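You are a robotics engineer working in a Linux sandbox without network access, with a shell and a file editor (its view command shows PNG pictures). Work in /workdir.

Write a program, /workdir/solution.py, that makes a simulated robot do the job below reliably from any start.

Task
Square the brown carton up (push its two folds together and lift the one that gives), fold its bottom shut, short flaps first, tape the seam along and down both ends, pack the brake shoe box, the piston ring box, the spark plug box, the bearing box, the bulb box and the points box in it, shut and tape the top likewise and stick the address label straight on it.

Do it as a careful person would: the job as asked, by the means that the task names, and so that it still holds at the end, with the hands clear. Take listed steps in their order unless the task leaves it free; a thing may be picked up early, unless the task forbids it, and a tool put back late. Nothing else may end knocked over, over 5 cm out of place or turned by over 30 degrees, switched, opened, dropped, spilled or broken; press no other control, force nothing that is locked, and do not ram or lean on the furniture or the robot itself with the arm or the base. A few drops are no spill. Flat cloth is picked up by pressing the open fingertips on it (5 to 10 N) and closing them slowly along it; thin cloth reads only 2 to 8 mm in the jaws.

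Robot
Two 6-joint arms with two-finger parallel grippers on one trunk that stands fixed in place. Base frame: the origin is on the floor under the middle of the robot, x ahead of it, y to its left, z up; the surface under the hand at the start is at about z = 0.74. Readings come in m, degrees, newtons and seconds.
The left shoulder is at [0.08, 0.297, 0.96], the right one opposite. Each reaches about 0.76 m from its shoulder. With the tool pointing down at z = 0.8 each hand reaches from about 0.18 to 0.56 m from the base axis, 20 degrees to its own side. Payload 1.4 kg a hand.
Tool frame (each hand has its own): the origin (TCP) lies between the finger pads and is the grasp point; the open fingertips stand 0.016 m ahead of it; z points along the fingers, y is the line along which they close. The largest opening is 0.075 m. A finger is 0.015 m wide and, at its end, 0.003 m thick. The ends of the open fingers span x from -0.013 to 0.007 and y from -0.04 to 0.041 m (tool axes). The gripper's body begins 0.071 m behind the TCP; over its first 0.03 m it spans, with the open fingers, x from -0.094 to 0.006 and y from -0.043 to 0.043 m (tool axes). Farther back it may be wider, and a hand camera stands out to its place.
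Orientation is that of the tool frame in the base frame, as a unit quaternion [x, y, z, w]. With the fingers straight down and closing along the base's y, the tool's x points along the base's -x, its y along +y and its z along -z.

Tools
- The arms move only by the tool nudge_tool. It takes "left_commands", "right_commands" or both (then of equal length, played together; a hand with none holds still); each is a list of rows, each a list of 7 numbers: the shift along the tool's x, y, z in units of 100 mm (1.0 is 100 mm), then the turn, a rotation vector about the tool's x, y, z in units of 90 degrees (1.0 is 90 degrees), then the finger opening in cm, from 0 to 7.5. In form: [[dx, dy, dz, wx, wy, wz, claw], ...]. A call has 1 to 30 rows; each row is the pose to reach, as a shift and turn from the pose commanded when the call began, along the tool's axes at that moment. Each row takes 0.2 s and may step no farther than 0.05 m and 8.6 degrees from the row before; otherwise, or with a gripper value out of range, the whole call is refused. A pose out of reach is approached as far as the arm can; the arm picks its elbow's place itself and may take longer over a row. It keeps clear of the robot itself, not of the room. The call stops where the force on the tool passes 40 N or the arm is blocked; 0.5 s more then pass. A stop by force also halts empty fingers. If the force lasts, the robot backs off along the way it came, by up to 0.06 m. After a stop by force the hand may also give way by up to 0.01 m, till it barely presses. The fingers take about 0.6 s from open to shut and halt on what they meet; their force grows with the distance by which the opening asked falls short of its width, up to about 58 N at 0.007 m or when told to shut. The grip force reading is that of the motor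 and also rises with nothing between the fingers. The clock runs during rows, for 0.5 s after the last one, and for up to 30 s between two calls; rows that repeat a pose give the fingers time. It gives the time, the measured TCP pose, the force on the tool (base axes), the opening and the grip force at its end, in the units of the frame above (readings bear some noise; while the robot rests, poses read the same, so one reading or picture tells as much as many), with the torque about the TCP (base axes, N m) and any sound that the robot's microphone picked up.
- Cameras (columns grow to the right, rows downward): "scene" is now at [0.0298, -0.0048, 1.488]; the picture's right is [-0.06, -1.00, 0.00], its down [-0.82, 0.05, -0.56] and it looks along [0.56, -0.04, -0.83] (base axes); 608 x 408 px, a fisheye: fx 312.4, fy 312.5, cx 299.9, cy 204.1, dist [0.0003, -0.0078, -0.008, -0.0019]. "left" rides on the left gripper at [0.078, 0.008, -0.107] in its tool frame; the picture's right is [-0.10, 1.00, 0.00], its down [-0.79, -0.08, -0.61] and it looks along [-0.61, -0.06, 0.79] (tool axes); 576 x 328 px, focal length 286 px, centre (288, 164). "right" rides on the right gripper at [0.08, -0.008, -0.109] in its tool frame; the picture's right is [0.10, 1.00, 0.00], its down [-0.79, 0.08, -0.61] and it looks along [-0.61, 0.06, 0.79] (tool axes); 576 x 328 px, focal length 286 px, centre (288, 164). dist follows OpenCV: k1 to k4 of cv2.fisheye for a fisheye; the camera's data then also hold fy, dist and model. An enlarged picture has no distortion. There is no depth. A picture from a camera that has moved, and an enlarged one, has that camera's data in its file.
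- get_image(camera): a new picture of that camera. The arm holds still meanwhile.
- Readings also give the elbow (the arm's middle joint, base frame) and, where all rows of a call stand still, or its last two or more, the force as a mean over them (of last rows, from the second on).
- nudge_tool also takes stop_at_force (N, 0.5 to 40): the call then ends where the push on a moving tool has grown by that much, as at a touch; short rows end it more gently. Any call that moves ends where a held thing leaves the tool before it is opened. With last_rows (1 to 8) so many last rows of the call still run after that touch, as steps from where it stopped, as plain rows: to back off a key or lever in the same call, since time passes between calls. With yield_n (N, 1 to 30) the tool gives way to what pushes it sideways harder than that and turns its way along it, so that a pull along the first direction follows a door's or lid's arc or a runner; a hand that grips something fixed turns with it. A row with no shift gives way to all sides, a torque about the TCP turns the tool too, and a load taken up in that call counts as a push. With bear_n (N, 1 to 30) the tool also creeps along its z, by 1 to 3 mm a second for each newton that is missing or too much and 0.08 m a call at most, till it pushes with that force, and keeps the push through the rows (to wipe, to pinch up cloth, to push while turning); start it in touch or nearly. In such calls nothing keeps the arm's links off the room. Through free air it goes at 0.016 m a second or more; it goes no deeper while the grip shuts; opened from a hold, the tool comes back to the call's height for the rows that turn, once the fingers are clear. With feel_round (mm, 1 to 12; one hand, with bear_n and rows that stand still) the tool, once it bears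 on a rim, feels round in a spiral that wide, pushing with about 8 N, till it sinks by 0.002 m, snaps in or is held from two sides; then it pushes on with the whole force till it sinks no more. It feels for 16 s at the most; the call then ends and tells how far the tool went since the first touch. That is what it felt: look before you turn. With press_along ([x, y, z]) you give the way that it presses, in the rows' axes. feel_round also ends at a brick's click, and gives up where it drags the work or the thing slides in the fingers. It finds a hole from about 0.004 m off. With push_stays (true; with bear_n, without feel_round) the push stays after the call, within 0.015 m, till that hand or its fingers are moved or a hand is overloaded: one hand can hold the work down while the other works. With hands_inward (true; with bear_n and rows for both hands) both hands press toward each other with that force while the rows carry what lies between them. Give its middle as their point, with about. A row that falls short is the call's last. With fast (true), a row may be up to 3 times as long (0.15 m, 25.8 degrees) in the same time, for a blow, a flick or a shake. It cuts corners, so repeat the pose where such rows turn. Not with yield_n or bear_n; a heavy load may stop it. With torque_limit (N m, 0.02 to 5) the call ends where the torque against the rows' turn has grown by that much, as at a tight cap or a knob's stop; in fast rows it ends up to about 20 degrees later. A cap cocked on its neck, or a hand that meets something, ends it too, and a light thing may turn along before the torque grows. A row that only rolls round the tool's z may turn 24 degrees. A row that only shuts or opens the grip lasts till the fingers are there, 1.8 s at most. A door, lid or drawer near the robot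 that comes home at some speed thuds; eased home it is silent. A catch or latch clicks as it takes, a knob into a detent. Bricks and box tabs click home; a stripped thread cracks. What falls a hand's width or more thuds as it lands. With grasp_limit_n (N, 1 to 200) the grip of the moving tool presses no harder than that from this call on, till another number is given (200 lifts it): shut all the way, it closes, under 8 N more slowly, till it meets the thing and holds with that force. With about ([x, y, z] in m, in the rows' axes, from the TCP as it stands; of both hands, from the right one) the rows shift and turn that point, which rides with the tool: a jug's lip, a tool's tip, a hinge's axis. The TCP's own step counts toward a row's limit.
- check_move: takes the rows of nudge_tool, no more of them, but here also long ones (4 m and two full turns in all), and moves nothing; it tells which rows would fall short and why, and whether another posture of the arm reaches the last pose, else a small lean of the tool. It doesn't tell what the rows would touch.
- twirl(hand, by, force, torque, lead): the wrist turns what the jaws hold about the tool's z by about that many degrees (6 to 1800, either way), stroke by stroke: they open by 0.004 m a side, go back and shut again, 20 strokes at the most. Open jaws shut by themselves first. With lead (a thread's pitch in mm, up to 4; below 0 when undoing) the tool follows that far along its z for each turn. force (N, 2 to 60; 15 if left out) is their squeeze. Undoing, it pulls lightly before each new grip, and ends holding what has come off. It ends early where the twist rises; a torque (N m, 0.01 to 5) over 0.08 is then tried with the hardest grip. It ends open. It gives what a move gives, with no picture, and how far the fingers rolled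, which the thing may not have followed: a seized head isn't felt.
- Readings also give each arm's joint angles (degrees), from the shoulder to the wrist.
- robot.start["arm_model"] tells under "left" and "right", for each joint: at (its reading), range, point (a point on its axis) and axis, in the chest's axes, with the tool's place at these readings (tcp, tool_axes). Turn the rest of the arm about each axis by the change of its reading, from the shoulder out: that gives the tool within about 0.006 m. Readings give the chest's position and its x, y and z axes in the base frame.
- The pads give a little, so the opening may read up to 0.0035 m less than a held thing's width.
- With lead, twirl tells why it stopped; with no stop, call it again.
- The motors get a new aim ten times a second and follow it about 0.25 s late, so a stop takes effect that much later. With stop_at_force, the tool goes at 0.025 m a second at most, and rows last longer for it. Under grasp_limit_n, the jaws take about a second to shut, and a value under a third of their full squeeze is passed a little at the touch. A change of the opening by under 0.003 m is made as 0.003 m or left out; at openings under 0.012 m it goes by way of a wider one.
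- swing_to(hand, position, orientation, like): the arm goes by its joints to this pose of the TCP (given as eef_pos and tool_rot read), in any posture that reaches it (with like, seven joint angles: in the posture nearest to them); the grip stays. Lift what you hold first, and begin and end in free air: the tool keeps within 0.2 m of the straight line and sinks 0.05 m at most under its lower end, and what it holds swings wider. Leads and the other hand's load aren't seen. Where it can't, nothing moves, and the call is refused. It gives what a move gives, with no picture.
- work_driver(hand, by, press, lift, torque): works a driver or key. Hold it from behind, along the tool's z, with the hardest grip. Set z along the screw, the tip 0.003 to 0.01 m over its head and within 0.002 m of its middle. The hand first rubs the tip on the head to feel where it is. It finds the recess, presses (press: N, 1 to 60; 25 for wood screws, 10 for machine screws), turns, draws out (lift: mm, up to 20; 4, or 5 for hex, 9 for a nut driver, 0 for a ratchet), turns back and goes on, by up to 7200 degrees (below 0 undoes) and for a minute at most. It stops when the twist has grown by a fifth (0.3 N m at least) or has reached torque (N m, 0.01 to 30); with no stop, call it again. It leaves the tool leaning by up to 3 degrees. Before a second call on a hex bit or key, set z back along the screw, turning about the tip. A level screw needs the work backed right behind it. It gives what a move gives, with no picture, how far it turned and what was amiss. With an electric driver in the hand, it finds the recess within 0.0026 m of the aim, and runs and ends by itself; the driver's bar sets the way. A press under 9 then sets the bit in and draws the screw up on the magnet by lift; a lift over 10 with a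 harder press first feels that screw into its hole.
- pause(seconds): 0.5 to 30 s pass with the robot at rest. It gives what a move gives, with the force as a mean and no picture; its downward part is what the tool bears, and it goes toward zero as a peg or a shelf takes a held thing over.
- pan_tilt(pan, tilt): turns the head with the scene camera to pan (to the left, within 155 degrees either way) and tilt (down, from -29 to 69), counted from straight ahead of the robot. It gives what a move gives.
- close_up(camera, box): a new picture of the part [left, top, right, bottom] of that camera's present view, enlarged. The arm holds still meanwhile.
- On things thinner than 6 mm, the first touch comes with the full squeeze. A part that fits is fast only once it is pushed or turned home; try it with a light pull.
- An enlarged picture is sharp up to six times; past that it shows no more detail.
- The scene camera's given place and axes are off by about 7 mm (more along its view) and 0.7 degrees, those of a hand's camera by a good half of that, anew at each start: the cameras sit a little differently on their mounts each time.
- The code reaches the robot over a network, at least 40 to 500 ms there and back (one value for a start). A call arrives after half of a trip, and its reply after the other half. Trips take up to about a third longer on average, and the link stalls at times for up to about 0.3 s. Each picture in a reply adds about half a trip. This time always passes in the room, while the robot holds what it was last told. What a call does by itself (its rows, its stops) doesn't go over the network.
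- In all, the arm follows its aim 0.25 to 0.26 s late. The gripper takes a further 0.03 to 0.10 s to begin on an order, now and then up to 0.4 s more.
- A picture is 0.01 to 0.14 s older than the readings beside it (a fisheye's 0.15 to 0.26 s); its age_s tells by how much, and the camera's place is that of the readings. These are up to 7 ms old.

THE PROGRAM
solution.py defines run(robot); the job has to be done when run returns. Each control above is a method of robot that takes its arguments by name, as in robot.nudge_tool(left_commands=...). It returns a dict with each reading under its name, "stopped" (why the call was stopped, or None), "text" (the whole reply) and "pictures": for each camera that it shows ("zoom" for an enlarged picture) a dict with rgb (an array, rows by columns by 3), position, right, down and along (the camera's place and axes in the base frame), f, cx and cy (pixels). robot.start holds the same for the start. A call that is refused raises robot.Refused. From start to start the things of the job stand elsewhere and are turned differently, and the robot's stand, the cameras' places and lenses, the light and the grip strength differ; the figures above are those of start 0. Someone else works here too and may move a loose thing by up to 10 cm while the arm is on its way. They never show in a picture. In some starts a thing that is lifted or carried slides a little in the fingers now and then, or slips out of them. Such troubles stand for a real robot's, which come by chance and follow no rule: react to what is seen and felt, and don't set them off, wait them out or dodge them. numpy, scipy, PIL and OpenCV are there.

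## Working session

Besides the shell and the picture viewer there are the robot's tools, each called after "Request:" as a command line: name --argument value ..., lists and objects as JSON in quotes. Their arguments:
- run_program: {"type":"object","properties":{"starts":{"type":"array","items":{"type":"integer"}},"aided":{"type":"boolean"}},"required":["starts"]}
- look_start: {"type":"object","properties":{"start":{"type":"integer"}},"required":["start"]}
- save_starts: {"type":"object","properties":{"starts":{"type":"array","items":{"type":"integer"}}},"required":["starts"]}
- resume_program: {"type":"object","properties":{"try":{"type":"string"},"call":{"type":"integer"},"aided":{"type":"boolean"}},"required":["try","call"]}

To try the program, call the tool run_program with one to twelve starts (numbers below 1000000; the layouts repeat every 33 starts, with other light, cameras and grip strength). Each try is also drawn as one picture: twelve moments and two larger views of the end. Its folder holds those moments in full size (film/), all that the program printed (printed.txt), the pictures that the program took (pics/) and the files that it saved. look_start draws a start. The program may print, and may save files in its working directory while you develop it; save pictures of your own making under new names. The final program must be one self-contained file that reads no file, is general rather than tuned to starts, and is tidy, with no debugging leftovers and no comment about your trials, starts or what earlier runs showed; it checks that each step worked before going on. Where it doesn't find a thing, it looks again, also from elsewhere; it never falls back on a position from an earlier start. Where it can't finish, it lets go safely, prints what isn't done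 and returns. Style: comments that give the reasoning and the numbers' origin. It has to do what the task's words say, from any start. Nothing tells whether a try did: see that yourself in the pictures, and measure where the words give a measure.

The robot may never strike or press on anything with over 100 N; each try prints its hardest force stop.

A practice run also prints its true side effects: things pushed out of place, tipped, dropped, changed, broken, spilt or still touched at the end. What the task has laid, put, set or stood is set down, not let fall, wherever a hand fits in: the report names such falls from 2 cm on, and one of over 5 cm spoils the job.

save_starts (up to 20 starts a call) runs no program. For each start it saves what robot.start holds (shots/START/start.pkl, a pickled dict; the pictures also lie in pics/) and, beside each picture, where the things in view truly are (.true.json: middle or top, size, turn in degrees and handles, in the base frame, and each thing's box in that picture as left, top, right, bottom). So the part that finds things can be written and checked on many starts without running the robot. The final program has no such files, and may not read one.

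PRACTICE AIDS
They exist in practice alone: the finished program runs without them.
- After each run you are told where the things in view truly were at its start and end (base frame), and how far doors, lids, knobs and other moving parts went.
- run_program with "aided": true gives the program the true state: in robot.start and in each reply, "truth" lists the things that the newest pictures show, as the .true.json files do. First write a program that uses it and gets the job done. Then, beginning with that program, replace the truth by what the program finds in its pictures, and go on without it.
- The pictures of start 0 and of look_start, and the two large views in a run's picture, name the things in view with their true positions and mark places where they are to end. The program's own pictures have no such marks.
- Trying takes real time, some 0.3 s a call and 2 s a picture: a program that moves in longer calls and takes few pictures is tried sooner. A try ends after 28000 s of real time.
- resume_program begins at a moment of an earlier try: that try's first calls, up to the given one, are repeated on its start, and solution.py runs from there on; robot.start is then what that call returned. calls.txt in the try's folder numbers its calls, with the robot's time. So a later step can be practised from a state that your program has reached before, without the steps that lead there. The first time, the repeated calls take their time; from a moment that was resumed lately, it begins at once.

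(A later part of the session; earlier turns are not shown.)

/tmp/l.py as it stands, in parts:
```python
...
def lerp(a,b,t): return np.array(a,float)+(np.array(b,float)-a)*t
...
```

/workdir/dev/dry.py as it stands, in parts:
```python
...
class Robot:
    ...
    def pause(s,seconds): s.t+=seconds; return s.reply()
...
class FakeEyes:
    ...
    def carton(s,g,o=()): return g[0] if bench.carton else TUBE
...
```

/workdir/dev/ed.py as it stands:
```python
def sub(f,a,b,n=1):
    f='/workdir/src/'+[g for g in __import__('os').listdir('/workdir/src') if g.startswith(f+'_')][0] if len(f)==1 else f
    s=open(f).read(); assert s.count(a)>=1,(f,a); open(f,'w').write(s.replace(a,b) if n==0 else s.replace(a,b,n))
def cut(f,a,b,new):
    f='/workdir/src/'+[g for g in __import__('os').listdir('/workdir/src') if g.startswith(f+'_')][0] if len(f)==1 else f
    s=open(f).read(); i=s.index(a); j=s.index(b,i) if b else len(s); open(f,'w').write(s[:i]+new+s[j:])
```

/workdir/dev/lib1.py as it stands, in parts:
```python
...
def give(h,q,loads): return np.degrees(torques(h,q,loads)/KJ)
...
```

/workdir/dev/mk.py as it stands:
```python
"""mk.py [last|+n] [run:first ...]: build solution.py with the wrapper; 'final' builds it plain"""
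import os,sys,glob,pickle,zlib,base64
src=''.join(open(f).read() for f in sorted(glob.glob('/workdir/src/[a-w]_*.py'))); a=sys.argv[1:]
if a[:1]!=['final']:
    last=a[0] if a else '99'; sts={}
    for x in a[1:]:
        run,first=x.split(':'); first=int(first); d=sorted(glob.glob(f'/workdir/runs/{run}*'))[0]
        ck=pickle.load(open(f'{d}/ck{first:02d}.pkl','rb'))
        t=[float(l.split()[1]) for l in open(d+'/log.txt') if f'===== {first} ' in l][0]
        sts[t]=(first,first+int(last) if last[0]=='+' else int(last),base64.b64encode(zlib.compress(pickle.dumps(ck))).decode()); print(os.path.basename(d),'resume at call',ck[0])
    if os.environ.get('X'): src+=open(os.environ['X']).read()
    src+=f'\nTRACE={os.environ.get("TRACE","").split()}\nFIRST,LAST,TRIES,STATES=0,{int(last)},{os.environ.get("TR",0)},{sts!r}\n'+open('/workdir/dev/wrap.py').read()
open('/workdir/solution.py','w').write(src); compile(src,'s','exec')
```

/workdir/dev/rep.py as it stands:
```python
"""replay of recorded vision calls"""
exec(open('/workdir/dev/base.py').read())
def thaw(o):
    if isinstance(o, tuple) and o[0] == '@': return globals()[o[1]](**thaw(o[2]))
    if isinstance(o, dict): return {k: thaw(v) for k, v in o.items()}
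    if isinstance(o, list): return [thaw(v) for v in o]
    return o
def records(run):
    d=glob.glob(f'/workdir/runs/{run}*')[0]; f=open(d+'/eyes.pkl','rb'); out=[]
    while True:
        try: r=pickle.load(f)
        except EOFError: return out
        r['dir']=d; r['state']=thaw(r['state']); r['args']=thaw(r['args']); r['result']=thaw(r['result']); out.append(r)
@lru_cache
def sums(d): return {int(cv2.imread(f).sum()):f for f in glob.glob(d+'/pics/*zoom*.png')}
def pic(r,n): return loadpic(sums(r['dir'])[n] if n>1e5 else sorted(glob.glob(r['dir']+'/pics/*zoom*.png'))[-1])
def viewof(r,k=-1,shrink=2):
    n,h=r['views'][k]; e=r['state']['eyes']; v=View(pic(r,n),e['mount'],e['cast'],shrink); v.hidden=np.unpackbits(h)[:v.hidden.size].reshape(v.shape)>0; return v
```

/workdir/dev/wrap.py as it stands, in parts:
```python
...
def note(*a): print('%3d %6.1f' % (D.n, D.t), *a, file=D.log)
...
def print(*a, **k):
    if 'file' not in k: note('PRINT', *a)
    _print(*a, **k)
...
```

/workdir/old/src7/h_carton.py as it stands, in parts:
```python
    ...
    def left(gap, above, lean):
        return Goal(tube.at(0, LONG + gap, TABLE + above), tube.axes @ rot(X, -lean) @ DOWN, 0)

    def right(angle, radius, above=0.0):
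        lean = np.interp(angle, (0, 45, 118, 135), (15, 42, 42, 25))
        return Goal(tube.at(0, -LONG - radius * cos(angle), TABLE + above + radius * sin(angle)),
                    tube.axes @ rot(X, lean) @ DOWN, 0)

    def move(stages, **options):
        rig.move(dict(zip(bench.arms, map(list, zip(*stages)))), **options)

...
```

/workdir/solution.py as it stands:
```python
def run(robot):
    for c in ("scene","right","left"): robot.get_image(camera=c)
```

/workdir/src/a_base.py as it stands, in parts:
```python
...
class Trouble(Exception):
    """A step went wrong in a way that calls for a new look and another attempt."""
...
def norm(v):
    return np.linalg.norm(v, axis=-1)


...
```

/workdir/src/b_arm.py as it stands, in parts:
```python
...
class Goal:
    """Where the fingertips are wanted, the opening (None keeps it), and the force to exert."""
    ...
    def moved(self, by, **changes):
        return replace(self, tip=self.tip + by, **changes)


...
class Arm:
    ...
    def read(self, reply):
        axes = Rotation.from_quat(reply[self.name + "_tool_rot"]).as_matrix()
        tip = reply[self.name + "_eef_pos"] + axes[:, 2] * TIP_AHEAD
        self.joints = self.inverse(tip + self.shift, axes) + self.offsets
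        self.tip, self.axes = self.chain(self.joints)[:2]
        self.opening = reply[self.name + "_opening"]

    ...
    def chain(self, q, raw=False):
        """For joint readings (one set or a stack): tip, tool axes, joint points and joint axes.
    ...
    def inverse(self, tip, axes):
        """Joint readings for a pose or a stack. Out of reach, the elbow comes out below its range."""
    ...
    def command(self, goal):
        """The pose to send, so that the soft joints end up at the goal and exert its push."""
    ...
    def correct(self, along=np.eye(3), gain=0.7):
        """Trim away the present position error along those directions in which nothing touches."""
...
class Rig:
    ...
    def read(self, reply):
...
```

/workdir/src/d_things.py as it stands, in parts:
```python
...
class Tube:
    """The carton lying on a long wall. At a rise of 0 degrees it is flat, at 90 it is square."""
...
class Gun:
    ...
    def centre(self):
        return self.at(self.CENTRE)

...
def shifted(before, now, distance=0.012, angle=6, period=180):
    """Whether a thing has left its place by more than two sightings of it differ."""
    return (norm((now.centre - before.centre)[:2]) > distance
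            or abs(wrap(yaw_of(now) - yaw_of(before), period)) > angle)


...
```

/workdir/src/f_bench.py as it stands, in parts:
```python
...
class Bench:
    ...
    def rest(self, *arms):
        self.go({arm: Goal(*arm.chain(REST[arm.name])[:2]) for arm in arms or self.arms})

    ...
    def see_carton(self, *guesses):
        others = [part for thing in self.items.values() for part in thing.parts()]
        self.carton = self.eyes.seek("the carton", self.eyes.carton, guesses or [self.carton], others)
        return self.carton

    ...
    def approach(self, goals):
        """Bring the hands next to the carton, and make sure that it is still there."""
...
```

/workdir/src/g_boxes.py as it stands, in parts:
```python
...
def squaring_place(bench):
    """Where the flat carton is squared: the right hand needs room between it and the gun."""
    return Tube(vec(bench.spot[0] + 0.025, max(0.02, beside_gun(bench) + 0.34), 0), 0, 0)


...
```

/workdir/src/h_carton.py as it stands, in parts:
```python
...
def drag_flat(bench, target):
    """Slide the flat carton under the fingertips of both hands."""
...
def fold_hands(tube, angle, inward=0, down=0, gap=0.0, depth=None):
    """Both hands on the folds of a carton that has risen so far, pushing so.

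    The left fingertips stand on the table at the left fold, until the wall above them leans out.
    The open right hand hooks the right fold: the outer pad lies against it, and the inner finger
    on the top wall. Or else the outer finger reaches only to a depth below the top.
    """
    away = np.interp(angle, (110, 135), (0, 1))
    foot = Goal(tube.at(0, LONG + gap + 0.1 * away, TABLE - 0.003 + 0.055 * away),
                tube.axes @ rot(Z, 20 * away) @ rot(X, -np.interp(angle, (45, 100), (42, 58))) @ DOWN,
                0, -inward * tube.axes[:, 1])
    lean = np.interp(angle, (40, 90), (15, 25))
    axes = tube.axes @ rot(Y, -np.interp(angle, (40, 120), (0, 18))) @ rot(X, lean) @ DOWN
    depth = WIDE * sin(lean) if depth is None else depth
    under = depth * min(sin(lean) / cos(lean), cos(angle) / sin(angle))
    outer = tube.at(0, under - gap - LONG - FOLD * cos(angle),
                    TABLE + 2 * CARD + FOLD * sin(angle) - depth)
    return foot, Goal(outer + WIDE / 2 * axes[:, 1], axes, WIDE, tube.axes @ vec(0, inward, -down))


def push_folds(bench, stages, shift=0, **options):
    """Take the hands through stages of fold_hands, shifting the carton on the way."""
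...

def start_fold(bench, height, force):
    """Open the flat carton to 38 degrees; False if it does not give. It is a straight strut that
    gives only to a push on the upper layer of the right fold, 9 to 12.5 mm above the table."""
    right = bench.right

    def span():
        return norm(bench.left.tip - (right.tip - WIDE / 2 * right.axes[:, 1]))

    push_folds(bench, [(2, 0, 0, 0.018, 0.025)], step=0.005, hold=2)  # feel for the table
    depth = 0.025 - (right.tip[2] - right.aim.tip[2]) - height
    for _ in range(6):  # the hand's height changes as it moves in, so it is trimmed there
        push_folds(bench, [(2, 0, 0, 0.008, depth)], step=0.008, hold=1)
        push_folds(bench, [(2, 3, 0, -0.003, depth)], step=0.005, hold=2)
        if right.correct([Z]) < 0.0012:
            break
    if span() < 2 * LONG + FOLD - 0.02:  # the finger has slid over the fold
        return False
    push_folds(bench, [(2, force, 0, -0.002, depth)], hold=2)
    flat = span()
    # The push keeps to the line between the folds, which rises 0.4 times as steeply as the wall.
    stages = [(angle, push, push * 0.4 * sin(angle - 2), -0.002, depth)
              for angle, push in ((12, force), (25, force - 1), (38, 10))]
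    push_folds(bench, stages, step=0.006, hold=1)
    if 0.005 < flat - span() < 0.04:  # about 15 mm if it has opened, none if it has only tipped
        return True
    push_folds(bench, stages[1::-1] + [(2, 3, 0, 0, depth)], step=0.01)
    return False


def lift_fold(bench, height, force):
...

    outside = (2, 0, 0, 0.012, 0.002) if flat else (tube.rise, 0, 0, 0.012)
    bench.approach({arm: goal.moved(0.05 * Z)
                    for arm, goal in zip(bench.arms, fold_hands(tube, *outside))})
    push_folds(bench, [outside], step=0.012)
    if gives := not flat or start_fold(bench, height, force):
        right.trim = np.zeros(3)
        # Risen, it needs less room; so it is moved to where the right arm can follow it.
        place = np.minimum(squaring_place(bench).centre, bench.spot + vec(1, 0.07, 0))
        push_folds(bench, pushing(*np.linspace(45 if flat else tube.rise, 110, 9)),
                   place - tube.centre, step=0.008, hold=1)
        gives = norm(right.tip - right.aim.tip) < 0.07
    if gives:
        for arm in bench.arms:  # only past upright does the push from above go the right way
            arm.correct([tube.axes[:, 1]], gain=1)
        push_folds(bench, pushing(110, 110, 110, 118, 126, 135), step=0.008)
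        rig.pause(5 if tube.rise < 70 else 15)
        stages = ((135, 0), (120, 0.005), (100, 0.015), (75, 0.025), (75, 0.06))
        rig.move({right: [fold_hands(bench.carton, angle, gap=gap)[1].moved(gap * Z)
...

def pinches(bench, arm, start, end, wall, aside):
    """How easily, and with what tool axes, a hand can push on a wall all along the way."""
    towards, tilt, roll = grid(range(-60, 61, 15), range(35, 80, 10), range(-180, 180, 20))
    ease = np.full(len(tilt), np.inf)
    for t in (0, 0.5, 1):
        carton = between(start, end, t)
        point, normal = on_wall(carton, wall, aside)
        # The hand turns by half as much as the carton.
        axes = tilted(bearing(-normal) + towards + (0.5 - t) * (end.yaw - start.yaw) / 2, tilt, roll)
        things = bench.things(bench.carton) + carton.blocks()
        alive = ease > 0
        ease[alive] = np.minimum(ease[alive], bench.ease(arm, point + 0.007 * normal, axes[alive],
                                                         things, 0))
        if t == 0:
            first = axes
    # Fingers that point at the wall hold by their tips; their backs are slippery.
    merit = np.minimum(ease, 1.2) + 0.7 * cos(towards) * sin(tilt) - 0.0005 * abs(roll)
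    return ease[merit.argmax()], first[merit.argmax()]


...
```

```bash
cd /workdir; ls runs/113_start33 runs/113_start33/film runs/113_start33/pics | tr '\n' ' '; python -c "
from PIL import Image
import glob
f=sorted(glob.glob('runs/113_start33/film/*'))[-2:]+sorted(glob.glob('runs/113_start33/pics/*right.png'))[-1:]+sorted(glob.glob('runs/113_start33/pics/*scene.png'))[-1:]
ims=[Image.open(x).convert('RGB') for x in f]; print([i.size for i in ims])
m=Image.new('RGB',(1280,880))
for k,i in enumerate(ims):
    i.thumbnail((640,440)); m.paste(i,(640*(k%2),440*(k//2)))
m.save('v/m.png')"
```

```text
runs/113_start33: calls.txt film film.png pics printed.txt solution.py  runs/113_start33/film: 00_0s.png 01_20s.png 02_46s.png 03_67s.png 04_88s.png 05_108s.png 06_143s.png 07_172s.png 08_218s.png 09_257s.png 10_322s.png 11_353s.png  runs/113_start33/pics: 229_scene.json 229_scene.png 230_right.json 230_right.png 231_left.json 231_left.png [(640, 400), (640, 400), (576, 328), (608, 408)]
```

View /workdir/v/m.png

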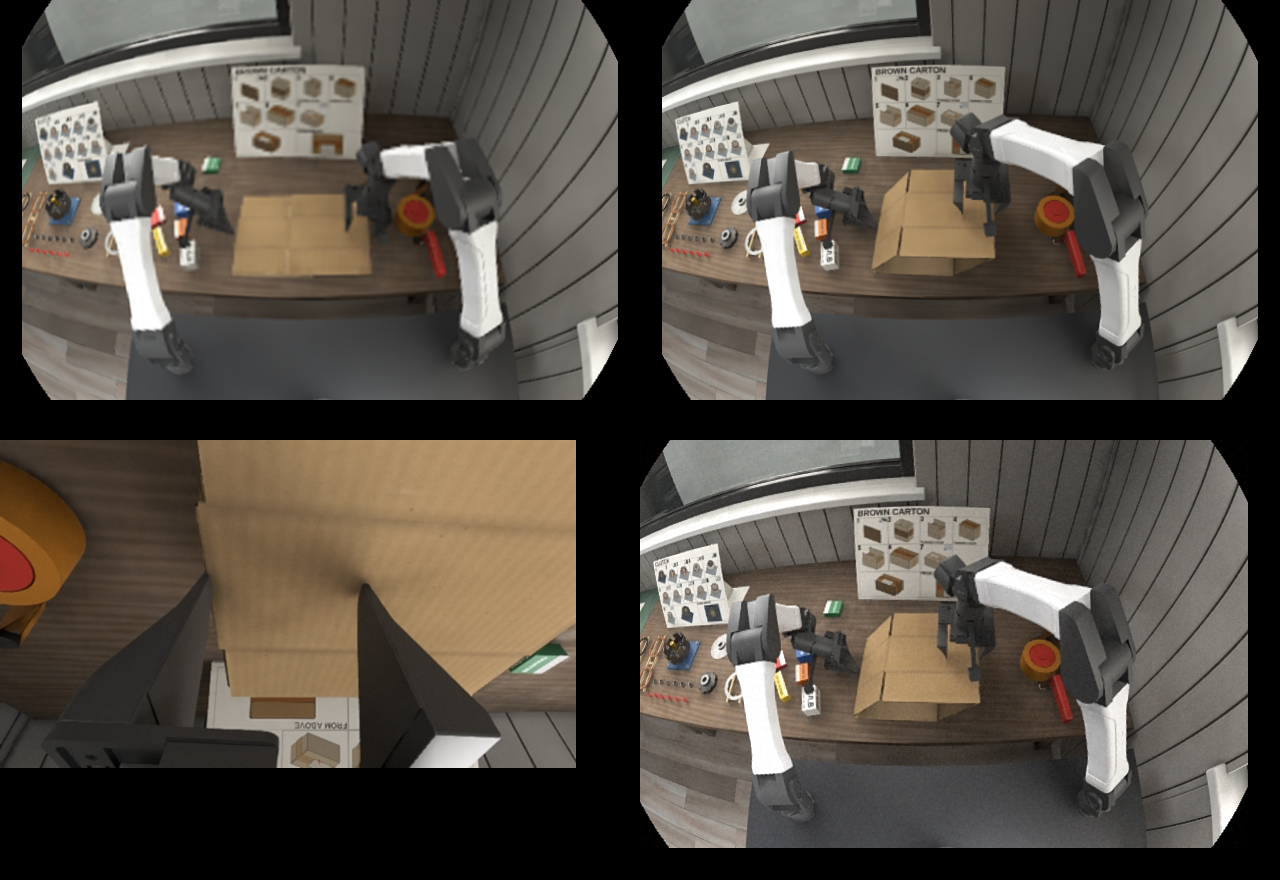

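```bash
cd /workdir/dev; cat base.py; cat > s_.py <<'E'
exec(open('base.py').read())
from rep import records
for run,ns in (('112_start33',(189,190,191)),('112_start47',(220,221,222,275,276)),('112_start36',(185,186,187,188)),('112_start52',(171,172,173)),('112_start37',(279,280))):
    for r in records(run):
        if r['n'] in ns and r['name']=='nudge_tool':
            a=Arm('right'); a.__dict__.update(r['state']['right']); a.read(r['result'])
            qc=a.inverse(a.sent.tip+a.shift,a.sent.axes)+a.offsets
            qc=a.inverse(*(lambda g:(g.tip+a.shift,g.axes))(a.command(a.aim)))+a.offsets
            tau=np.radians(qc-a.joints)*STIFFNESS
            tip,axes,pts,h=a.chain(a.joints); at=tip-WIDE/2*axes[:,1]
            J=np.cross(h,at-pts); F=np.linalg.lstsq(J/STIFFNESS[:,None]**.5,tau/STIFFNESS**.5,rcond=None)[0]
            print(run,r['n'],'F',F.round(1),'read',r['result']['right_wrist_force'],'L',r['result']['left_wrist_force'],'q',a.joints.round(),'dq',(qc-a.joints).round(1))
E
timeout 500 python s_.py
```

```text
import glob,pickle,sys,time,json,os
SRC=[f for f in sorted(glob.glob('/workdir/src/[a-w]_*.py'))]
exec(compile(''.join(open(f).read() for f in SRC),'SRC','exec'))
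np.set_printoptions(precision=3,suppress=True,linewidth=200)
def loadpic(f):
    d=json.load(open(f[:-4]+'.json')); d={k:(np.array(v) if isinstance(v,list) else v) for k,v in d.items()}; d['rgb']=cv2.imread(f)[...,::-1].copy(); return d
def resample(pics,point,size,head):
    """what close_up would give, made from pictures taken from the same place"""
    al=unit(point-head['position']); r=unit(np.cross(head['down'],al)); dn=np.cross(al,r); f=304/np.tan(size/2/norm(point-head['position']))
    u,v=np.meshgrid(np.arange(608)+.5-304,np.arange(608)+.5-304); rays=u[...,None]*r+v[...,None]*dn+f*al; out=np.full((608,608,3),90,np.uint8)
    for p in sorted(pics,key=lambda p:p['f']):
        x,y,z=(rays@p[k] for k in('right','down','along'))
        if p.get('model')=='fisheye':
            q=np.hypot(x,y); t=np.arctan2(q,z); k=p['dist']; t=t*(1+k[0]*t**2+k[1]*t**4+k[2]*t**6+k[3]*t**8); x,y=x*t/q,y*t/q
        else: x,y=x/z,y/z
        mx,my=(p['cx']-.5+p['f']*x).astype('f4'),(p['cy']-.5+p['f']*y).astype('f4'); H,W=p['rgb'].shape[:2]; ok=(mx>0)&(mx<W-1)&(my>0)&(my<H-1)
        out[ok]=cv2.remap(p['rgb'],mx,my,cv2.INTER_LINEAR)[ok]
    return dict(rgb=out,position=head['position'],right=r,down=dn,along=al,f=f,cx=304,cy=304)
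class OffEyes(Eyes):
    def __init__(s,pics,head): s.pics,s.head=pics,head; s.mount,s.cast=np.zeros(6),np.zeros(2); s.views=[]
    def view(s,point,size,shrink=2):
        v=View(resample(s.pics,point,size,s.head),s.mount,s.cast,shrink); s.views.append(v); return v
def overlay(v,parts,size=None):
    im=cv2.resize(v.picture['rgb'],v.shape[::-1],interpolation=cv2.INTER_AREA)[...,::-1].copy()
    im[v.hidden]=im[v.hidden]//2+np.uint8([60,0,0]); cv2.drawContours(im,cv2.findContours(v.draw(parts),0,1)[0],-1,(0,255,0)); return im if size is None else cv2.resize(im,(size,size))
```

```bash
cd /workdir/dev; cat rep.py | head -30; ls ../runs/112_start33 | grep -v "^o" | tr '\n' ' '
```

```text
"""replay of recorded vision calls"""
exec(open('/workdir/dev/base.py').read())
def thaw(o):
    if isinstance(o, tuple) and o[0] == '@': return globals()[o[1]](**thaw(o[2]))
    if isinstance(o, dict): return {k: thaw(v) for k, v in o.items()}
    if isinstance(o, list): return [thaw(v) for v in o]
    return o
def records(run):
    d=glob.glob(f'/workdir/runs/{run}*')[0]; f=open(d+'/eyes.pkl','rb'); out=[]
    while True:
        try: r=pickle.load(f)
        except EOFError: return out
        r['dir']=d; r['state']=thaw(r['state']); r['args']=thaw(r['args']); r['result']=thaw(r['result']); out.append(r)
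@lru_cache
def sums(d): return {int(cv2.imread(f).sum()):f for f in glob.glob(d+'/pics/*zoom*.png')}
def pic(r,n): return loadpic(sums(r['dir'])[n] if n>1e5 else sorted(glob.glob(r['dir']+'/pics/*zoom*.png'))[-1])
def viewof(r,k=-1,shrink=2):
    n,h=r['views'][k]; e=r['state']['eyes']; v=View(pic(r,n),e['mount'],e['cast'],shrink); v.hidden=np.unpackbits(h)[:v.hidden.size].reshape(v.shape)>0; return v
calls.txt ck00.pkl ck01.pkl ck02.pkl ck03.pkl ck04.pkl ck05.pkl ck06.pkl ck07.pkl ck08.pkl ck09.pkl ck10.pkl ck11.pkl ck12.pkl ck13.pkl eyes.pkl film film.png log.txt pics printed.txt solution.py 
```

```bash
cd /workdir/dev; cat > s_.py <<'E'
exec(open('base.py').read())
a=Arm('right')
def force(tip,e,stage):
    tube=Tube(vec(.43,.1,0),0,0); g=fold_hands(tube,*stage)[1]; g=replace(g,tip=vec(*tip)-vec(*e)/1e3)
    c=a.command(g); qc=a.inverse(c.tip,c.axes)
    def st(F):
        q=qc
        for _ in range(30):
            t,ax,p,h=a.chain(q); q=lerp(q,qc-np.degrees(np.cross(h,t-0.02*ax[:,1]-p)@F/STIFFNESS),.5)
        return q
    F=least_squares(lambda F:(a.chain(st(F))[0]-tip)*1e3,np.zeros(3)).x
    print(stage,'F',F.round(1),'q',st(F).round(),'dq',(qc-st(F)).round(1))
force((.418,-.066,.843),(-5,0,-2),(38,10,2.35))
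force((.417,-.038,.86),(-13,-100,-11),(110,1.5,6.5))
force((.418,-.031,.84),(-14,-92,-31),(110,1.5,6.5))
force((.433,-.033,.833),(-2,-19,-15),(38,10,2.35))
force((.436,-.015,.834),(-3,-4,-12),(38,10,2.35))
force((.439,.007,.894),(7,25,23),(110,1.5,6.5))
force((.406,.08,.898),(4,25,27),(110,1.5,6.5))
E
timeout 500 python s_.py; C=140 ./m 112_start36 187 191;  C=140 ./m 112_start47 283 310 | grep " F[0-9]" | tail -7
```

```text
(38, 10, 2.35) F [ 0.5  9.5 -1.8] q [25. 42. 77. 56. 76. 26.] dq [ 2.4  0.1 -0.7 -6.8 -7.9  2.1]
(110, 1.5, 6.5) F [  1.9  15.7 -17. ] q [34. 37. 79. 52. 93. 33.] dq [  3.7   4.3   0.7 -14.9 -12.8   3.8]
(110, 1.5, 6.5) F [ 0.5 13.7 -9.1] q [35. 39. 79. 49. 92. 33.] dq [  3.4   2.   -0.3 -11.9 -11.4   3.3]
(38, 10, 2.35) F [-0.1 12.1  0.7] q [29. 51. 62. 63. 80. 30.] dq [  3.3  -0.8  -1.3  -8.4 -11.    3.1]
(38, 10, 2.35) F [0.1 9.6 0.8] q [30. 53. 59. 62. 78. 31.] dq [ 2.6 -0.7 -1.2 -7.  -8.5  2.4]
(110, 1.5, 6.5) F [ 0.5 -1.7 -9.3] q [30. 29. 92. 28. 72. 30.] dq [-0.6  3.1  2.3  5.3  4.3 -1.2]
(110, 1.5, 6.5) F [  1.1  -0.7 -10.2] q [40. 31. 87. 28. 77. 39.] dq [-0.5  3.5  2.4  5.3  3.9 -1.2]
187 l [.436 .126 .747] e[3 -5 10] F2 r [.439 .007 .894] e[7 25 23] r7 F7 
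188 l [.428 .232 .786] e[-4 1 -6] r [.44 -.001 .867] e[10 -17 30] r3 F7 
190 r [.434 -.159 .93] e[-2 -11 -8] 
289 l [.448 .211 .753] e[13 -12 4] r4 F4 r [.443 -.019 .756] e[8 -12 7] r3 F4 
302 l [.433 .297 .745] e[2 6 8] F3 r [.44 -.033 .761] e[2 5 0] F3 
303 l [.433 .292 .745] e[2 0 8] F13 r [.439 -.031 .76] e[1 8 -1] F13 
304 l [.433 .29 .745] e[2 -2 8] F10 r [.438 .01 .85] e[0 18 2] r3 F10 
305 l [.444 .269 .745] e[11 57 8] r9 F2 r [.438 .044 .878] e[7 -18 7] r3 F7 
306 l [.431 .295 .784] e[0 -17 -8] r [.428 .107 .843] e[-2 11 6] F7 
```

```bash
cd /workdir/dev; cat > e_.py <<'E'
exec(open('/workdir/dev/ed.py').read())
sub('h','''    The left fingertips stand on the table at the left fold, until the wall above them leans out.
    The open right hand hooks the right fold: the outer pad lies against it, and the inner finger
    on the top wall. Or else the outer finger reaches only to a depth below the top.
    """
    away = np.interp(angle, (110, 135), (0, 1))
    foot = Goal(tube.at(0, LONG + gap + 0.1 * away, TABLE - 0.003 + 0.055 * away),
''','''    The left fingertips stand on the table at the left fold, rise off it once the wall is steep,
    and draw back as it leans out over them. The open right hand hooks the right fold: the outer
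    pad lies against it, and the inner finger on the top wall. Or else the outer finger reaches
    only to a depth below the top.
    """
    away = np.interp(angle, (110, 135), (0, 1))
    height = np.interp(angle, (60, 80, 110, 135), (-0.003, 0.016, 0.016, 0.052))
    foot = Goal(tube.at(0, LONG + gap + 0.1 * away, TABLE + height),
''')
cut('h','def start_fold','def pinches','''def fold_span(bench):
    """From the right fold to the left one, as the hands feel it; the fingers give by 1 cm."""
    right = bench.right
    return bench.left.tip - right.tip + WIDE / 2 * right.axes[:, 1] + 0.01 * Y


def pushing(torque, *angles):
    """Stages for push_folds that put a torque on the creases. The push is never aimed above the
    left fold, or the light carton would tip up."""
    downs = np.interp(angles, (10, 38, 55, 90, 110, 135), (2, 3.5, 4.5, 6, 6.5, 7))
    return [(angle, np.clip((torque / FOLD + down * cos(angle)) / sin(angle), 0, 18 * torque), down)
            for angle, down in zip(angles, downs)]


def start_fold(bench, height, force):
    """Open the flat carton to 38 degrees; False if it does not give. It is a straight strut that
    gives only to a push on the upper layer of the right fold, 9 to 12.5 mm above the table."""
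    right = bench.right
    push_folds(bench, [(2, 0, 0, 0.018, 0.025)], step=0.005, hold=2)  # feel for the table
    depth = 0.025 - (right.tip[2] - right.aim.tip[2]) - height
    for _ in range(6):  # the hand's height changes as it moves in, so it is trimmed there
        push_folds(bench, [(2, 0, 0, 0.008, depth)], step=0.008, hold=1)
        push_folds(bench, [(2, 3, 0, -0.003, depth)], step=0.005, hold=2)
        if right.correct([Z]) < 0.0012:
            break
    flat = norm(fold_span(bench))
    if flat < 2 * LONG + FOLD - 0.01:  # the finger has slid over the fold
        return False
    # A hard push locks it flat, so the fold is lifted first, and its weight opens it a little.
    # The push keeps to the line between the folds, which rises 0.4 times as steeply as the wall.
    stages = [(angle, push, push * 0.4 * sin(angle - 2), -0.002, depth)
              for angle, push in ((2, 5), (12, 6), (16, force), (25, force - 1), (38, 10))]
    push_folds(bench, stages, step=0.006, hold=1)
    print("span", flat, norm(fold_span(bench)) - flat)
    if norm(fold_span(bench)) < flat - 0.01:  # by 2 cm if it has opened, 5 mm if it has only tipped
        return True
    push_folds(bench, stages[1::-1] + [(2, 3, 0, 0, depth)], step=0.01)
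    return False


def raise_fold(bench, angle):
    """Push the walls on to upright; gives the torque that it took, or None. The right hand is
    never aimed far ahead of the fold: if it lags, it presses down, and that stalls the carton."""
    torque = 0.55
    for _ in range(12):
        aim = np.clip(angle + 14, 38, 95)
        push_folds(bench, pushing(torque, *np.linspace(angle, aim, 3)), step=0.008, hold=1)
        across = fold_span(bench) @ bench.carton.axes[:, 1] - 2 * LONG
        angle = np.degrees(np.arccos(np.clip(across / FOLD, -0.3, 0.9)))
        torque = np.clip(torque + 0.01 * (aim - angle), 0.35, 1)
        print("aim", aim, angle, torque)
        if angle > 85:
            return torque
    return None


def lift_fold(bench, height, force):
    """Push the two folds together and lift the right one, on until the carton leans over as far
    as its creases go. They spring back by about 45 degrees; the longer they are held, the less."""
    rig, right, tube = bench.rig, bench.right, bench.carton
    flat = tube.rise < 8
    outside = (2, 0, 0, 0.012, 0.002) if flat else (tube.rise, 0, 0, 0.012)
    bench.approach({arm: goal.moved(0.05 * Z)
                    for arm, goal in zip(bench.arms, fold_hands(tube, *outside))})
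    push_folds(bench, [outside], step=0.012)
    gives = not flat or start_fold(bench, height, force)
    right.trim = np.zeros(3)
    if torque := gives and raise_fold(bench, 38 if flat else tube.rise):
        # Upright, it needs less room; so it is moved to where the right arm can follow it.
        shift = min(0, bench.spot[1] + 0.07 - tube.centre[1]) * tube.axes[:, 1]
        push_folds(bench, pushing(torque, 95, 100, 105, 110), shift, step=0.008, hold=1)
        for arm in bench.arms:  # only past upright does the push from above go the right way
            arm.correct([tube.axes[:, 1]], gain=1)
        push_folds(bench, pushing(max(torque, 0.55), 110, 110, 110, 118, 126, 135), step=0.008)
        rig.pause(5 if tube.rise < 70 else 15)
        stages = ((135, 0), (120, 0.005), (100, 0.015), (75, 0.025), (75, 0.06))
        rig.move({right: [fold_hands(bench.carton, angle, gap=gap)[1].moved(gap * Z)
                          for angle, gap in stages]}, step=0.012)
        # Its foot slides out to the right while it leans over.
        bench.carton = replace(tube, centre=bench.carton.centre - 0.07 * Y, rise=88)
    else:
        rig.move({arm: Goal(arm.tip + 0.05 * Z, arm.aim.axes) for arm in bench.arms}, step=0.012)
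    bench.rest()
    bench.see_carton(bench.carton, tube)


def square(bench):
    bench.see_carton()
    for height, force in ((0.0105, 13), (0.012, 15), (0.009, 15), (0.011, 18), (0.013, 18)):
        for _ in range(3):
            if bench.carton.rise < 14 and shifted(bench.carton, squaring_place(bench), 0.015, 6):
                drag_flat(bench, squaring_place(bench))
        if bench.carton.rise < 84:
            lift_fold(bench, height, force)
    if bench.carton.rise < 84:
        raise Trouble("the carton is not square")


''')
E
cat ed.py; python e_.py; grep -n "def pinches" ../src/h_carton.py; Q=1 N=3 timeout 200 python dry.py 14 2>&1 | tail -5; python mk.py 2 112_start47:2 112_start37:2 112_start42:2 112_start33:2
```

```text
def sub(f,a,b,n=1):
    f='/workdir/src/'+[g for g in __import__('os').listdir('/workdir/src') if g.startswith(f+'_')][0] if len(f)==1 else f
    s=open(f).read(); assert s.count(a)>=1,(f,a); open(f,'w').write(s.replace(a,b) if n==0 else s.replace(a,b,n))
def cut(f,a,b,new):
    f='/workdir/src/'+[g for g in __import__('os').listdir('/workdir/src') if g.startswith(f+'_')][0] if len(f)==1 else f
    s=open(f).read(); i=s.index(a); j=s.index(b,i) if b else len(s); open(f,'w').write(s[:i]+new+s[j:])
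161:def pinches(bench, arm, start, end, wall, aside):
span 0.37202782433645626 -0.01831783699584061
aim 52 50.535221279912385 0.5646477872008762
aim 64.53522127991238 64.21447071126786 0.5678552928873213
aim 78.21447071126786 76.64817201961185 0.5835182798038815
aim 90.64817201961185 86.66303491324103 0.6233696508675897
112_start47 resume at call 165
112_start37 resume at call 89
112_start42 resume at call 138
112_start33 resume at call 160
```

```bash
cd /workdir/dev; cat > e_.py <<'E'
exec(open('/workdir/dev/ed.py').read())
sub('h','''        shift = min(0, bench.spot[1] + 0.07 - tube.centre[1]) * tube.axes[:, 1]
        push_folds(bench, pushing(torque, 95, 100, 105, 110), shift, step=0.008, hold=1)
''','''        place = np.minimum(squaring_place(bench).centre, bench.spot + vec(1, 0.07, 0))
        push_folds(bench, pushing(torque, 95, 100, 105, 110), place - tube.centre, step=0.008, hold=1)
''')
E
python e_.py; python mk.py 2 112_start47:2 112_start37:2 112_start42:2 112_start33:2 >/dev/null
```

```text
(no output)
```

Request:
resume_program --try "112_start47" --call 165 --aided true

```text
start 47: the program ran to its end; ended at 293 s after 2 calls; force stops 0; side effects: none; picture: runs/114_start47/film.png
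truly, at the start (base frame, m): brown carton middle [0.383, 0.077, 0.742], turned -77.0 degrees; brake shoe box middle [0.527, 0.4, 0.758], turned 1.0 degrees; brown carton inside top [0.339, 0.067, 0.818], turned -77.0 degrees; piston ring box middle [0.52, 0.306, 0.749], turned 87.0 degrees; spark plug box middle [0.401, 0.445, 0.753], turned -42.0 degrees; bearing box middle [0.609, 0.11, 0.751], turned 81.0 degrees; bulb box middle [0.339, 0.272, 0.759], turned 37.0 degrees; points box middle [0.701, 0.329, 0.752], turned -59.0 degrees; address label middle [0.456, -0.399, 0.815], turned -85.0 degrees; label feeder middle [0.482, -0.397, 0.777], turned -85.0 degrees; brown carton left wall middle [0.375, 0.111, 0.748], turned to 2.0 degrees (shut 90.0, open 0.0); brown carton left bottom flap middle [0.292, 0.092, 0.748], turned to 0.0 degrees (shut 90.0, open 0.0); brown carton left top flap middle [0.458, 0.13, 0.748], turned to 0.0 degrees (shut 90.0, open 0.0); brown carton front bottom flap middle [0.296, 0.057, 0.742], turned to 0.0 degrees (shut 90.0, open 0.0); red tape gun middle [0.49, -0.223, 0.769], turned 7.0 degrees; brown carton front top flap middle [0.47, 0.097, 0.742], turned to 0.0 degrees (shut 90.0, open 0.0)
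truly, at the end (base frame, m): brown carton middle [0.383, 0.077, 0.742], turned -77.0 degrees; brake shoe box middle [0.551, 0.481, 0.758], turned 15.0 degrees; brown carton inside top [0.339, 0.067, 0.818], turned -77.0 degrees; piston ring box middle [0.343, 0.495, 0.749], turned -60.0 degrees; spark plug box middle [0.418, 0.465, 0.753], turned 29.0 degrees; bearing box middle [0.439, 0.537, 0.751], turned -166.0 degrees; bulb box middle [0.326, 0.405, 0.759], turned 15.0 degrees; points box middle [0.701, 0.329, 0.752], turned -59.0 degrees; address label middle [0.456, -0.399, 0.815], turned -85.0 degrees; label feeder middle [0.482, -0.397, 0.777], turned -85.0 degrees; red tape gun middle [0.49, -0.223, 0.769], turned 7.0 degrees
truly, parts that move: brown carton left wall turns from 90 (shut) to 0 (open) degrees: 2 at the start, 2 to 2 on the way, 2 at the end; brown carton left bottom flap turns from 90 (shut) to 0 (open) degrees: 0 at the start, 0 to 0 on the way, 0 at the end; brown carton left top flap turns from 90 (shut) to 0 (open) degrees: 0 at the start, 0 to 0 on the way, 0 at the end; brown carton front bottom flap turns from 90 (shut) to 0 (open) degrees: 0 at the start, 0 to 0 on the way, 0 at the end; brown carton front top flap turns from 90 (shut) to 0 (open) degrees: 0 at the start, 0 to 0 on the way, 0 at the end; brown carton right wall turns from 90 (shut) to 0 (open) degrees: 2 at the start, 2 to 2 on the way, 2 at the end; brown carton right bottom flap turns from 90 (shut) to 0 (open) degrees: -0 at the start, -0 to -0 on the way, -0 at the end; brown carton back top flap turns from 90 (shut) to 0 (open) degrees: 0 at the start, 0 to 0 on the way, 0 at the end
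calls 167 t 292.5 real 172
```

```bash
cd /workdir; C=140 dev/m 114_start47 0 400 | grep -A100 "> start_fold" | head -60
```

```text
(no output)
```

```bash
cd /workdir; cat runs/114_start47/log.txt | cut -c1-200; cat runs/114_start47/printed.txt | tail; grep -n "STATES\|FIRST\|LAST" dev/wrap.py
```

```text
167  292.5 TRUE address label [0.456, -0.399, 0.815] -85.0 0
167  292.5 TRUE bearing box [0.439, 0.537, 0.751] -166.0 0
167  292.5 TRUE brake shoe box [0.551, 0.481, 0.758] 15.0 0
167  292.5 TRUE brown carton [0.383, 0.077, 0.742] -77.0 0
167  292.5 TRUE brown carton inside -77.0
167  292.5 TRUE brown carton right wall [0.424, -0.104, 0.744] 2.0
167  292.5 TRUE bulb box [0.326, 0.405, 0.759] 15.0 0
167  292.5 TRUE label feeder [0.482, -0.397, 0.777] -85.0 0
167  292.5 TRUE piston ring box [0.343, 0.495, 0.749] -60.0 0
167  292.5 TRUE points box [0.701, 0.329, 0.752] -59.0 0
167  292.5 TRUE red tape gun [0.49, -0.223, 0.769] 7.0 0
167  292.5 TRUE spark plug box [0.418, 0.465, 0.753] 29.0 0
167  292.5 END real 172
calls 167 t 292.5 real 172
124:        if k < FIRST: return
126:        if k >= LAST: raise SystemExit
135:    if STATES:
136:        global FIRST, LAST
137:        FIRST, LAST, STATE = STATES[min(STATES, key=lambda t: abs(t - robot.start['t']))]; D.t = robot.start['t']
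```

```bash
cd /workdir; sed -n 112,160p dev/wrap.py | cut -c1-220; cat src/k_run.py
```

```text
    f = globals()[name]
    def g(*a, **k):
        D.mid0 = None; note('>', name, *[x for x in a[1:] if isinstance(x, (str, bool))]); D.trace, was = name in TRACE, D.trace
        try: return f(*a, **k)
        finally: D.trace = was
    globals()[name] = g
for _n in 'calibrate shift_box carry_box turn_box take_box pack_box drag_flat fold_short_flaps lift_fold lay_label slide_stroke start_fold tumble tip_up break_long_flaps press_long_flaps take_gun move_gun lay_tape take_l
if TRIES:
    _att=Bench.attempt
    Bench.attempt=lambda s,a,*x,**k:_att(s,a,*x,tries=TRIES)
def staged(k, what, step):
    def g(b):
        if k < FIRST: return
        pickle.dump((D.n, snapshot(b)), open('ck%02d.pkl' % k, 'ab'))
        if k >= LAST: raise SystemExit
        note('=====', k, what, 'real %.0f' % (time.time() - T0))
        if k == 1: note('mount', b.eyes.mount * [1e3, 1e3, 1e3, 1, 1, 1], [(a.offsets, a.shift * 1e3) for a in b.arms], b.eyes.edge, b.eyes.wall, b.spot, [(f.centre[:2], f.half[:2]) for f in b.fixtures[1:]])
        return globals().get(step.__name__, step)(b)
    return what, g
T0 = time.time(); STEPS = tuple(staged(k, *s) for k, s in enumerate(STEPS))
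_init = Bench.__init__
def init(s, robot):
    _init(s, robot); D.bench = s
    if STATES:
        global FIRST, LAST
        FIRST, LAST, STATE = STATES[min(STATES, key=lambda t: abs(t - robot.start['t']))]; D.t = robot.start['t']
        D.n, st = pickle.loads(zlib.decompress(base64.b64decode(STATE)))
        for k, o in parts_of(s).items(): vars(o).update(thaw(st[k]))
        s.eyes.pan = None; s.eyes.turn(0)
Bench.__init__ = init
_run = run
def run(robot):
    try: _run(Proxy(robot))
    except SystemExit: pass
    finally:
        with suppress(Exception):
            for n, t in sorted(D.truth.items()): note('TRUE', n, *[t.get(k) for k in ('centre', 'yaw', 'tilt', 'now') if k in t])
        note('END real %.0f' % (time.time() - T0)); _print('calls', D.n, 't', D.t, 'real %.0f' % (time.time() - T0))
# -------------------------------------------------------------------------------------------- job

STEPS = (
    ("looking over the table", get_ready),
    ("making room", make_room),
    ("squaring the carton", square),
    ("standing it on its top", stand_on_top),
    ("folding the short bottom flaps", fold_short_flaps),
    ("folding the long bottom flaps", fold_long_flaps),
    ("taping the bottom", tape),
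    ("laying the carton down", lay_down),
    ("standing it upright", stand_upright),
    ("packing the boxes", pack),
    ("folding the short top flaps", fold_short_flaps),
    ("folding the long top flaps", fold_long_flaps),
    ("taping the top", tape),
    ("sticking on the label", stick_label),
    ("putting the tape gun back", return_gun),
)


def run(robot):
    bench = Bench(robot)
    for number, (_, step) in enumerate(STEPS):
        try:
            bench.attempt(step)
        except Trouble as trouble:
            print(f"Stopped: {trouble}. Not done:", ", ".join(what for what, _ in STEPS[number:]))
            with suppress(Trouble, robot.Refused):
                bench.back_off()
            return
    print("Done.")
```

```bash
cd /workdir/dev; python - <<'E'
s=open('wrap.py').read()
s=s.replace("        note('END real","        if LAST < 15: robot.pan_tilt(pan=150, tilt=-25)\n        note('END real")
open('wrap.py','w').write(s)
E
python mk.py +1 112_start47:2 112_start37:2 112_start42:2 112_start33:2 >/dev/null
```

```text
(no output)
```

Request:
resume_program --try "112_start47" --call 165 --aided true

```text
start 47: the program ran to its end; ended at 389 s after 38 calls; force stops 0; side effects: none; picture: runs/115_start47/film.png
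truly, at the start (base frame, m): brown carton middle [0.383, 0.077, 0.742], turned -77.0 degrees; brake shoe box middle [0.527, 0.4, 0.758], turned 1.0 degrees; brown carton inside top [0.339, 0.067, 0.818], turned -77.0 degrees; piston ring box middle [0.52, 0.306, 0.749], turned 87.0 degrees; spark plug box middle [0.401, 0.445, 0.753], turned -42.0 degrees; bearing box middle [0.609, 0.11, 0.751], turned 81.0 degrees; bulb box middle [0.339, 0.272, 0.759], turned 37.0 degrees; points box middle [0.701, 0.329, 0.752], turned -59.0 degrees; address label middle [0.456, -0.399, 0.815], turned -85.0 degrees; label feeder middle [0.482, -0.397, 0.777], turned -85.0 degrees; brown carton left wall middle [0.375, 0.111, 0.748], turned to 2.0 degrees (shut 90.0, open 0.0); brown carton left bottom flap middle [0.292, 0.092, 0.748], turned to 0.0 degrees (shut 90.0, open 0.0); brown carton left top flap middle [0.458, 0.13, 0.748], turned to 0.0 degrees (shut 90.0, open 0.0); brown carton front bottom flap middle [0.296, 0.057, 0.742], turned to 0.0 degrees (shut 90.0, open 0.0); red tape gun middle [0.49, -0.223, 0.769], turned 7.0 degrees; brown carton front top flap middle [0.47, 0.097, 0.742], turned to 0.0 degrees (shut 90.0, open 0.0)
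truly, at the end (base frame, m): points box middle [0.701, 0.329, 0.752], turned -59.0 degrees; red tape gun middle [0.49, -0.223, 0.769], turned 7.0 degrees; brown carton right wall middle [0.435, -0.091, 0.819], turned to 91.4 degrees (shut 90.0, open 0.0); brown carton right top flap middle [0.52, -0.089, 0.819], turned to -0.0 degrees (shut 90.0, open 0.0); brown carton right bottom flap middle [0.35, -0.094, 0.819], turned to -0.0 degrees (shut 90.0, open 0.0); brown carton back wall middle [0.431, 0.022, 0.895], turned to 88.6 degrees (shut 90.0, open 0.0); brown carton back top flap middle [0.52, 0.025, 0.895], turned to 0.0 degrees (shut 90.0, open 0.0); brown carton back bottom flap middle [0.342, 0.019, 0.895], turned to 0.0 degrees (shut 90.0, open 0.0); brown carton left top flap middle [0.512, 0.134, 0.819], turned to 1.2 degrees (shut 90.0, open 0.0); brown carton left wall middle [0.427, 0.132, 0.819], turned to 91.4 degrees (shut 90.0, open 0.0)
truly, parts that move: brown carton left wall turns from 90 (shut) to 0 (open) degrees: 2 at the start, 2 to 135 on the way, 91.4 at the end; brown carton left bottom flap turns from 90 (shut) to 0 (open) degrees: 0 at the start, 0 to 0 on the way, -0 at the end; brown carton left top flap turns from 90 (shut) to 0 (open) degrees: 0 at the start, 0 to 1.5 on the way, 1.2 at the end; brown carton front bottom flap turns from 90 (shut) to 0 (open) degrees: 0 at the start, 0 to 0 on the way, 0 at the end; brown carton front top flap turns from 90 (shut) to 0 (open) degrees: 0 at the start, 0 to 0 on the way, 0 at the end; brown carton back wall turns from 90 (shut) to 0 (open) degrees: 178 at the start, 45 to 178 on the way, 88.6 at the end; brown carton back bottom flap turns from 90 (shut) to 0 (open) degrees: 0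 at the start, 0 to 0 on the way, 0 at the end; brown carton back top flap turns from 90 (shut) to 0 (open) degrees: 0 at the start, 0 to 0 on the way, 0 at the end
span 0.37810416068413805 -0.021738402964300185
aim 52 35.82950116801247 0.7117049883198754
aim 49.82950116801247 36.811164019538765 0.8418883598046124
aim 50.811164019538765 39.02273735611159 0.9597726264388842
aim 53.02273735611159 42.54464027187303 1.0
aim 56.54464027187303 47.06402558859277 1.0
aim 61.06402558859277 51.850658044680884 1.0
aim 65.85065804468088 58.94057844383494 1.0
aim 72.94057844383494 82.2626991098525 0.9067787933398244
aim 95.0 107.4576031237221 0.7822027621026034
calls 202 t 385.2 real 89
```

```bash
cd /workdir; C=140 dev/m 115_start47 0 400 | grep -A100 "> start_fold" | head -50
```

```text
183 > start_fold
184 l [.429 0.3 .744] e[0 -5 7] r [.439 -.058 .751] e[3 2 13] 
185 l [.429 .297 .744] e[1 3 7] r [.435 -.057 .754] e[-2 -1 -7] 
186 l [.431 .292 .744] e[2 8 7] F3 r [.434 -.04 .761] e[-2 5 0] F3 
187 l [.43 .285 .745] e[2 0 8] F10 r [.431 -.015 .84] e[-4 0 -8] F10 
187 PRINT span .37810416068413805 -.021738402964300185
188 l [.43 .286 .745] e[1 -1 8] F8 r [.431 -.012 .841] e[-3 -26 -13] r5 F9 
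188 PRINT aim 52 35.82950116801247 .7117049883198754
189 l [.431 .285 .745] e[2 -2 8] F10 r [.431 -.011 .842] e[-3 -21 -9] r4 F11 
189 PRINT aim 49.82950116801247 36.811164019538765 .8418883598046124
190 l [.431 .285 .745] e[2 -2 8] F11 r [.431 -.008 .846] e[-3 -20 -6] r4 F12 
190 PRINT aim 5.811164019538765 39.02273735611159 .9597726264388842
191 l [.431 .285 .745] e[2 -2 8] F11 r [.431 -.001 .854] e[-3 -18 -2] r4 F12 
191 PRINT aim 53.02273735611159 42.54464027187303 1.0
192 l [.431 .285 .745] e[3 -2 8] F11 r [.43 .006 .863] e[-4 -19 2] r4 F12 
192 PRINT aim 56.54464027187303 47.06402558859277 1.0
193 l [.432 .285 .745] e[3 -1 7] F10 r [.43 .016 .872] e[-3 -19 6] r4 F11 
193 PRINT aim 61.06402558859277 51.850658044680884 1.0
194 l [.432 .286 .746] e[3 -1 3] F10 r [.429 .031 .884] e[-4 -16 13] r3 F11 
194 PRINT aim 65.85065804468088 58.94057844383494 1.0
195 l [.432 .286 .746] e[3 -1 -3] F9 r [.426 .086 .912] e[-6 23 35] r6 F10 
195 PRINT aim 72.94057844383494 82.2626991098525 .9067787933398244
196 l [.426 .272 .757] e[-3 -15 1] F6 r [.428 .142 .906] e[-2 34 26] r8 F8 
196 PRINT aim 95.0 107.4576031237221 .7822027621026034
197 l [.429 .206 .751] e[-4 -5 -5] F3 r [.425 .085 .874] e[-6 24 2] r4 F7 
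198 l [.428 .312 .784] e[-3 0 -8] F0 r [.435 .081 .869] e[5 -15 32] F7 
200 r [.437 -.078 .928] e[0 -10 -10] 
202 carton Tube [.433 .027 2.25 88.] T[.431 .018 .742] y2 t0
202 END real 89
```

```bash
cd /workdir/dev; cat > e_.py <<'E'
exec(open('/workdir/dev/ed.py').read())
sub('h','def pushing(torque, *angles):','def pushing(torque, angles, depth=None):')
sub('h','''    return [(angle, np.clip((torque / FOLD + down * cos(angle)) / sin(angle), 0, 18 * torque), down)
            for angle, down in zip(angles, downs)]
''','''    inwards = np.clip((torque / FOLD + downs * cos(angles)) / sin(angles), 0, 18 * torque)
    return [(*stage, 0, depth) for stage in zip(angles, inwards, downs)]
''')
sub('h','def raise_fold(bench, angle):','def raise_fold(bench, angle, depth):')
sub('h','pushing(torque, *np.linspace(angle, aim, 3))','pushing(torque, np.linspace(angle, aim, 3), depth)')
sub('h','''    if torque := gives and raise_fold(bench, 38 if flat else tube.rise):
''','''    # A fingertip that has pushed on the upper layer stays in the groove that opens along the fold.
    angle, depth = (38, CARD) if flat else (tube.rise, None)
    if torque := gives and raise_fold(bench, angle, depth):
''')
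sub('h','''        push_folds(bench, pushing(torque, 95, 100, 105, 110), place - tube.centre, step=0.008, hold=1)
''','''        push_folds(bench, pushing(torque, (95, 100, 105, 110), depth), place - tube.centre,
                   step=0.008, hold=1)
''')
sub('h','pushing(max(torque, 0.55), 110, 110, 110, 118, 126, 135)','pushing(0.55, (110, 110, 110, 118, 126, 135))')
E
python e_.py; python mk.py +1 112_start47:2 112_start37:2 112_start42:2 112_start33:2 >/dev/null
```

```text
(no output)
```

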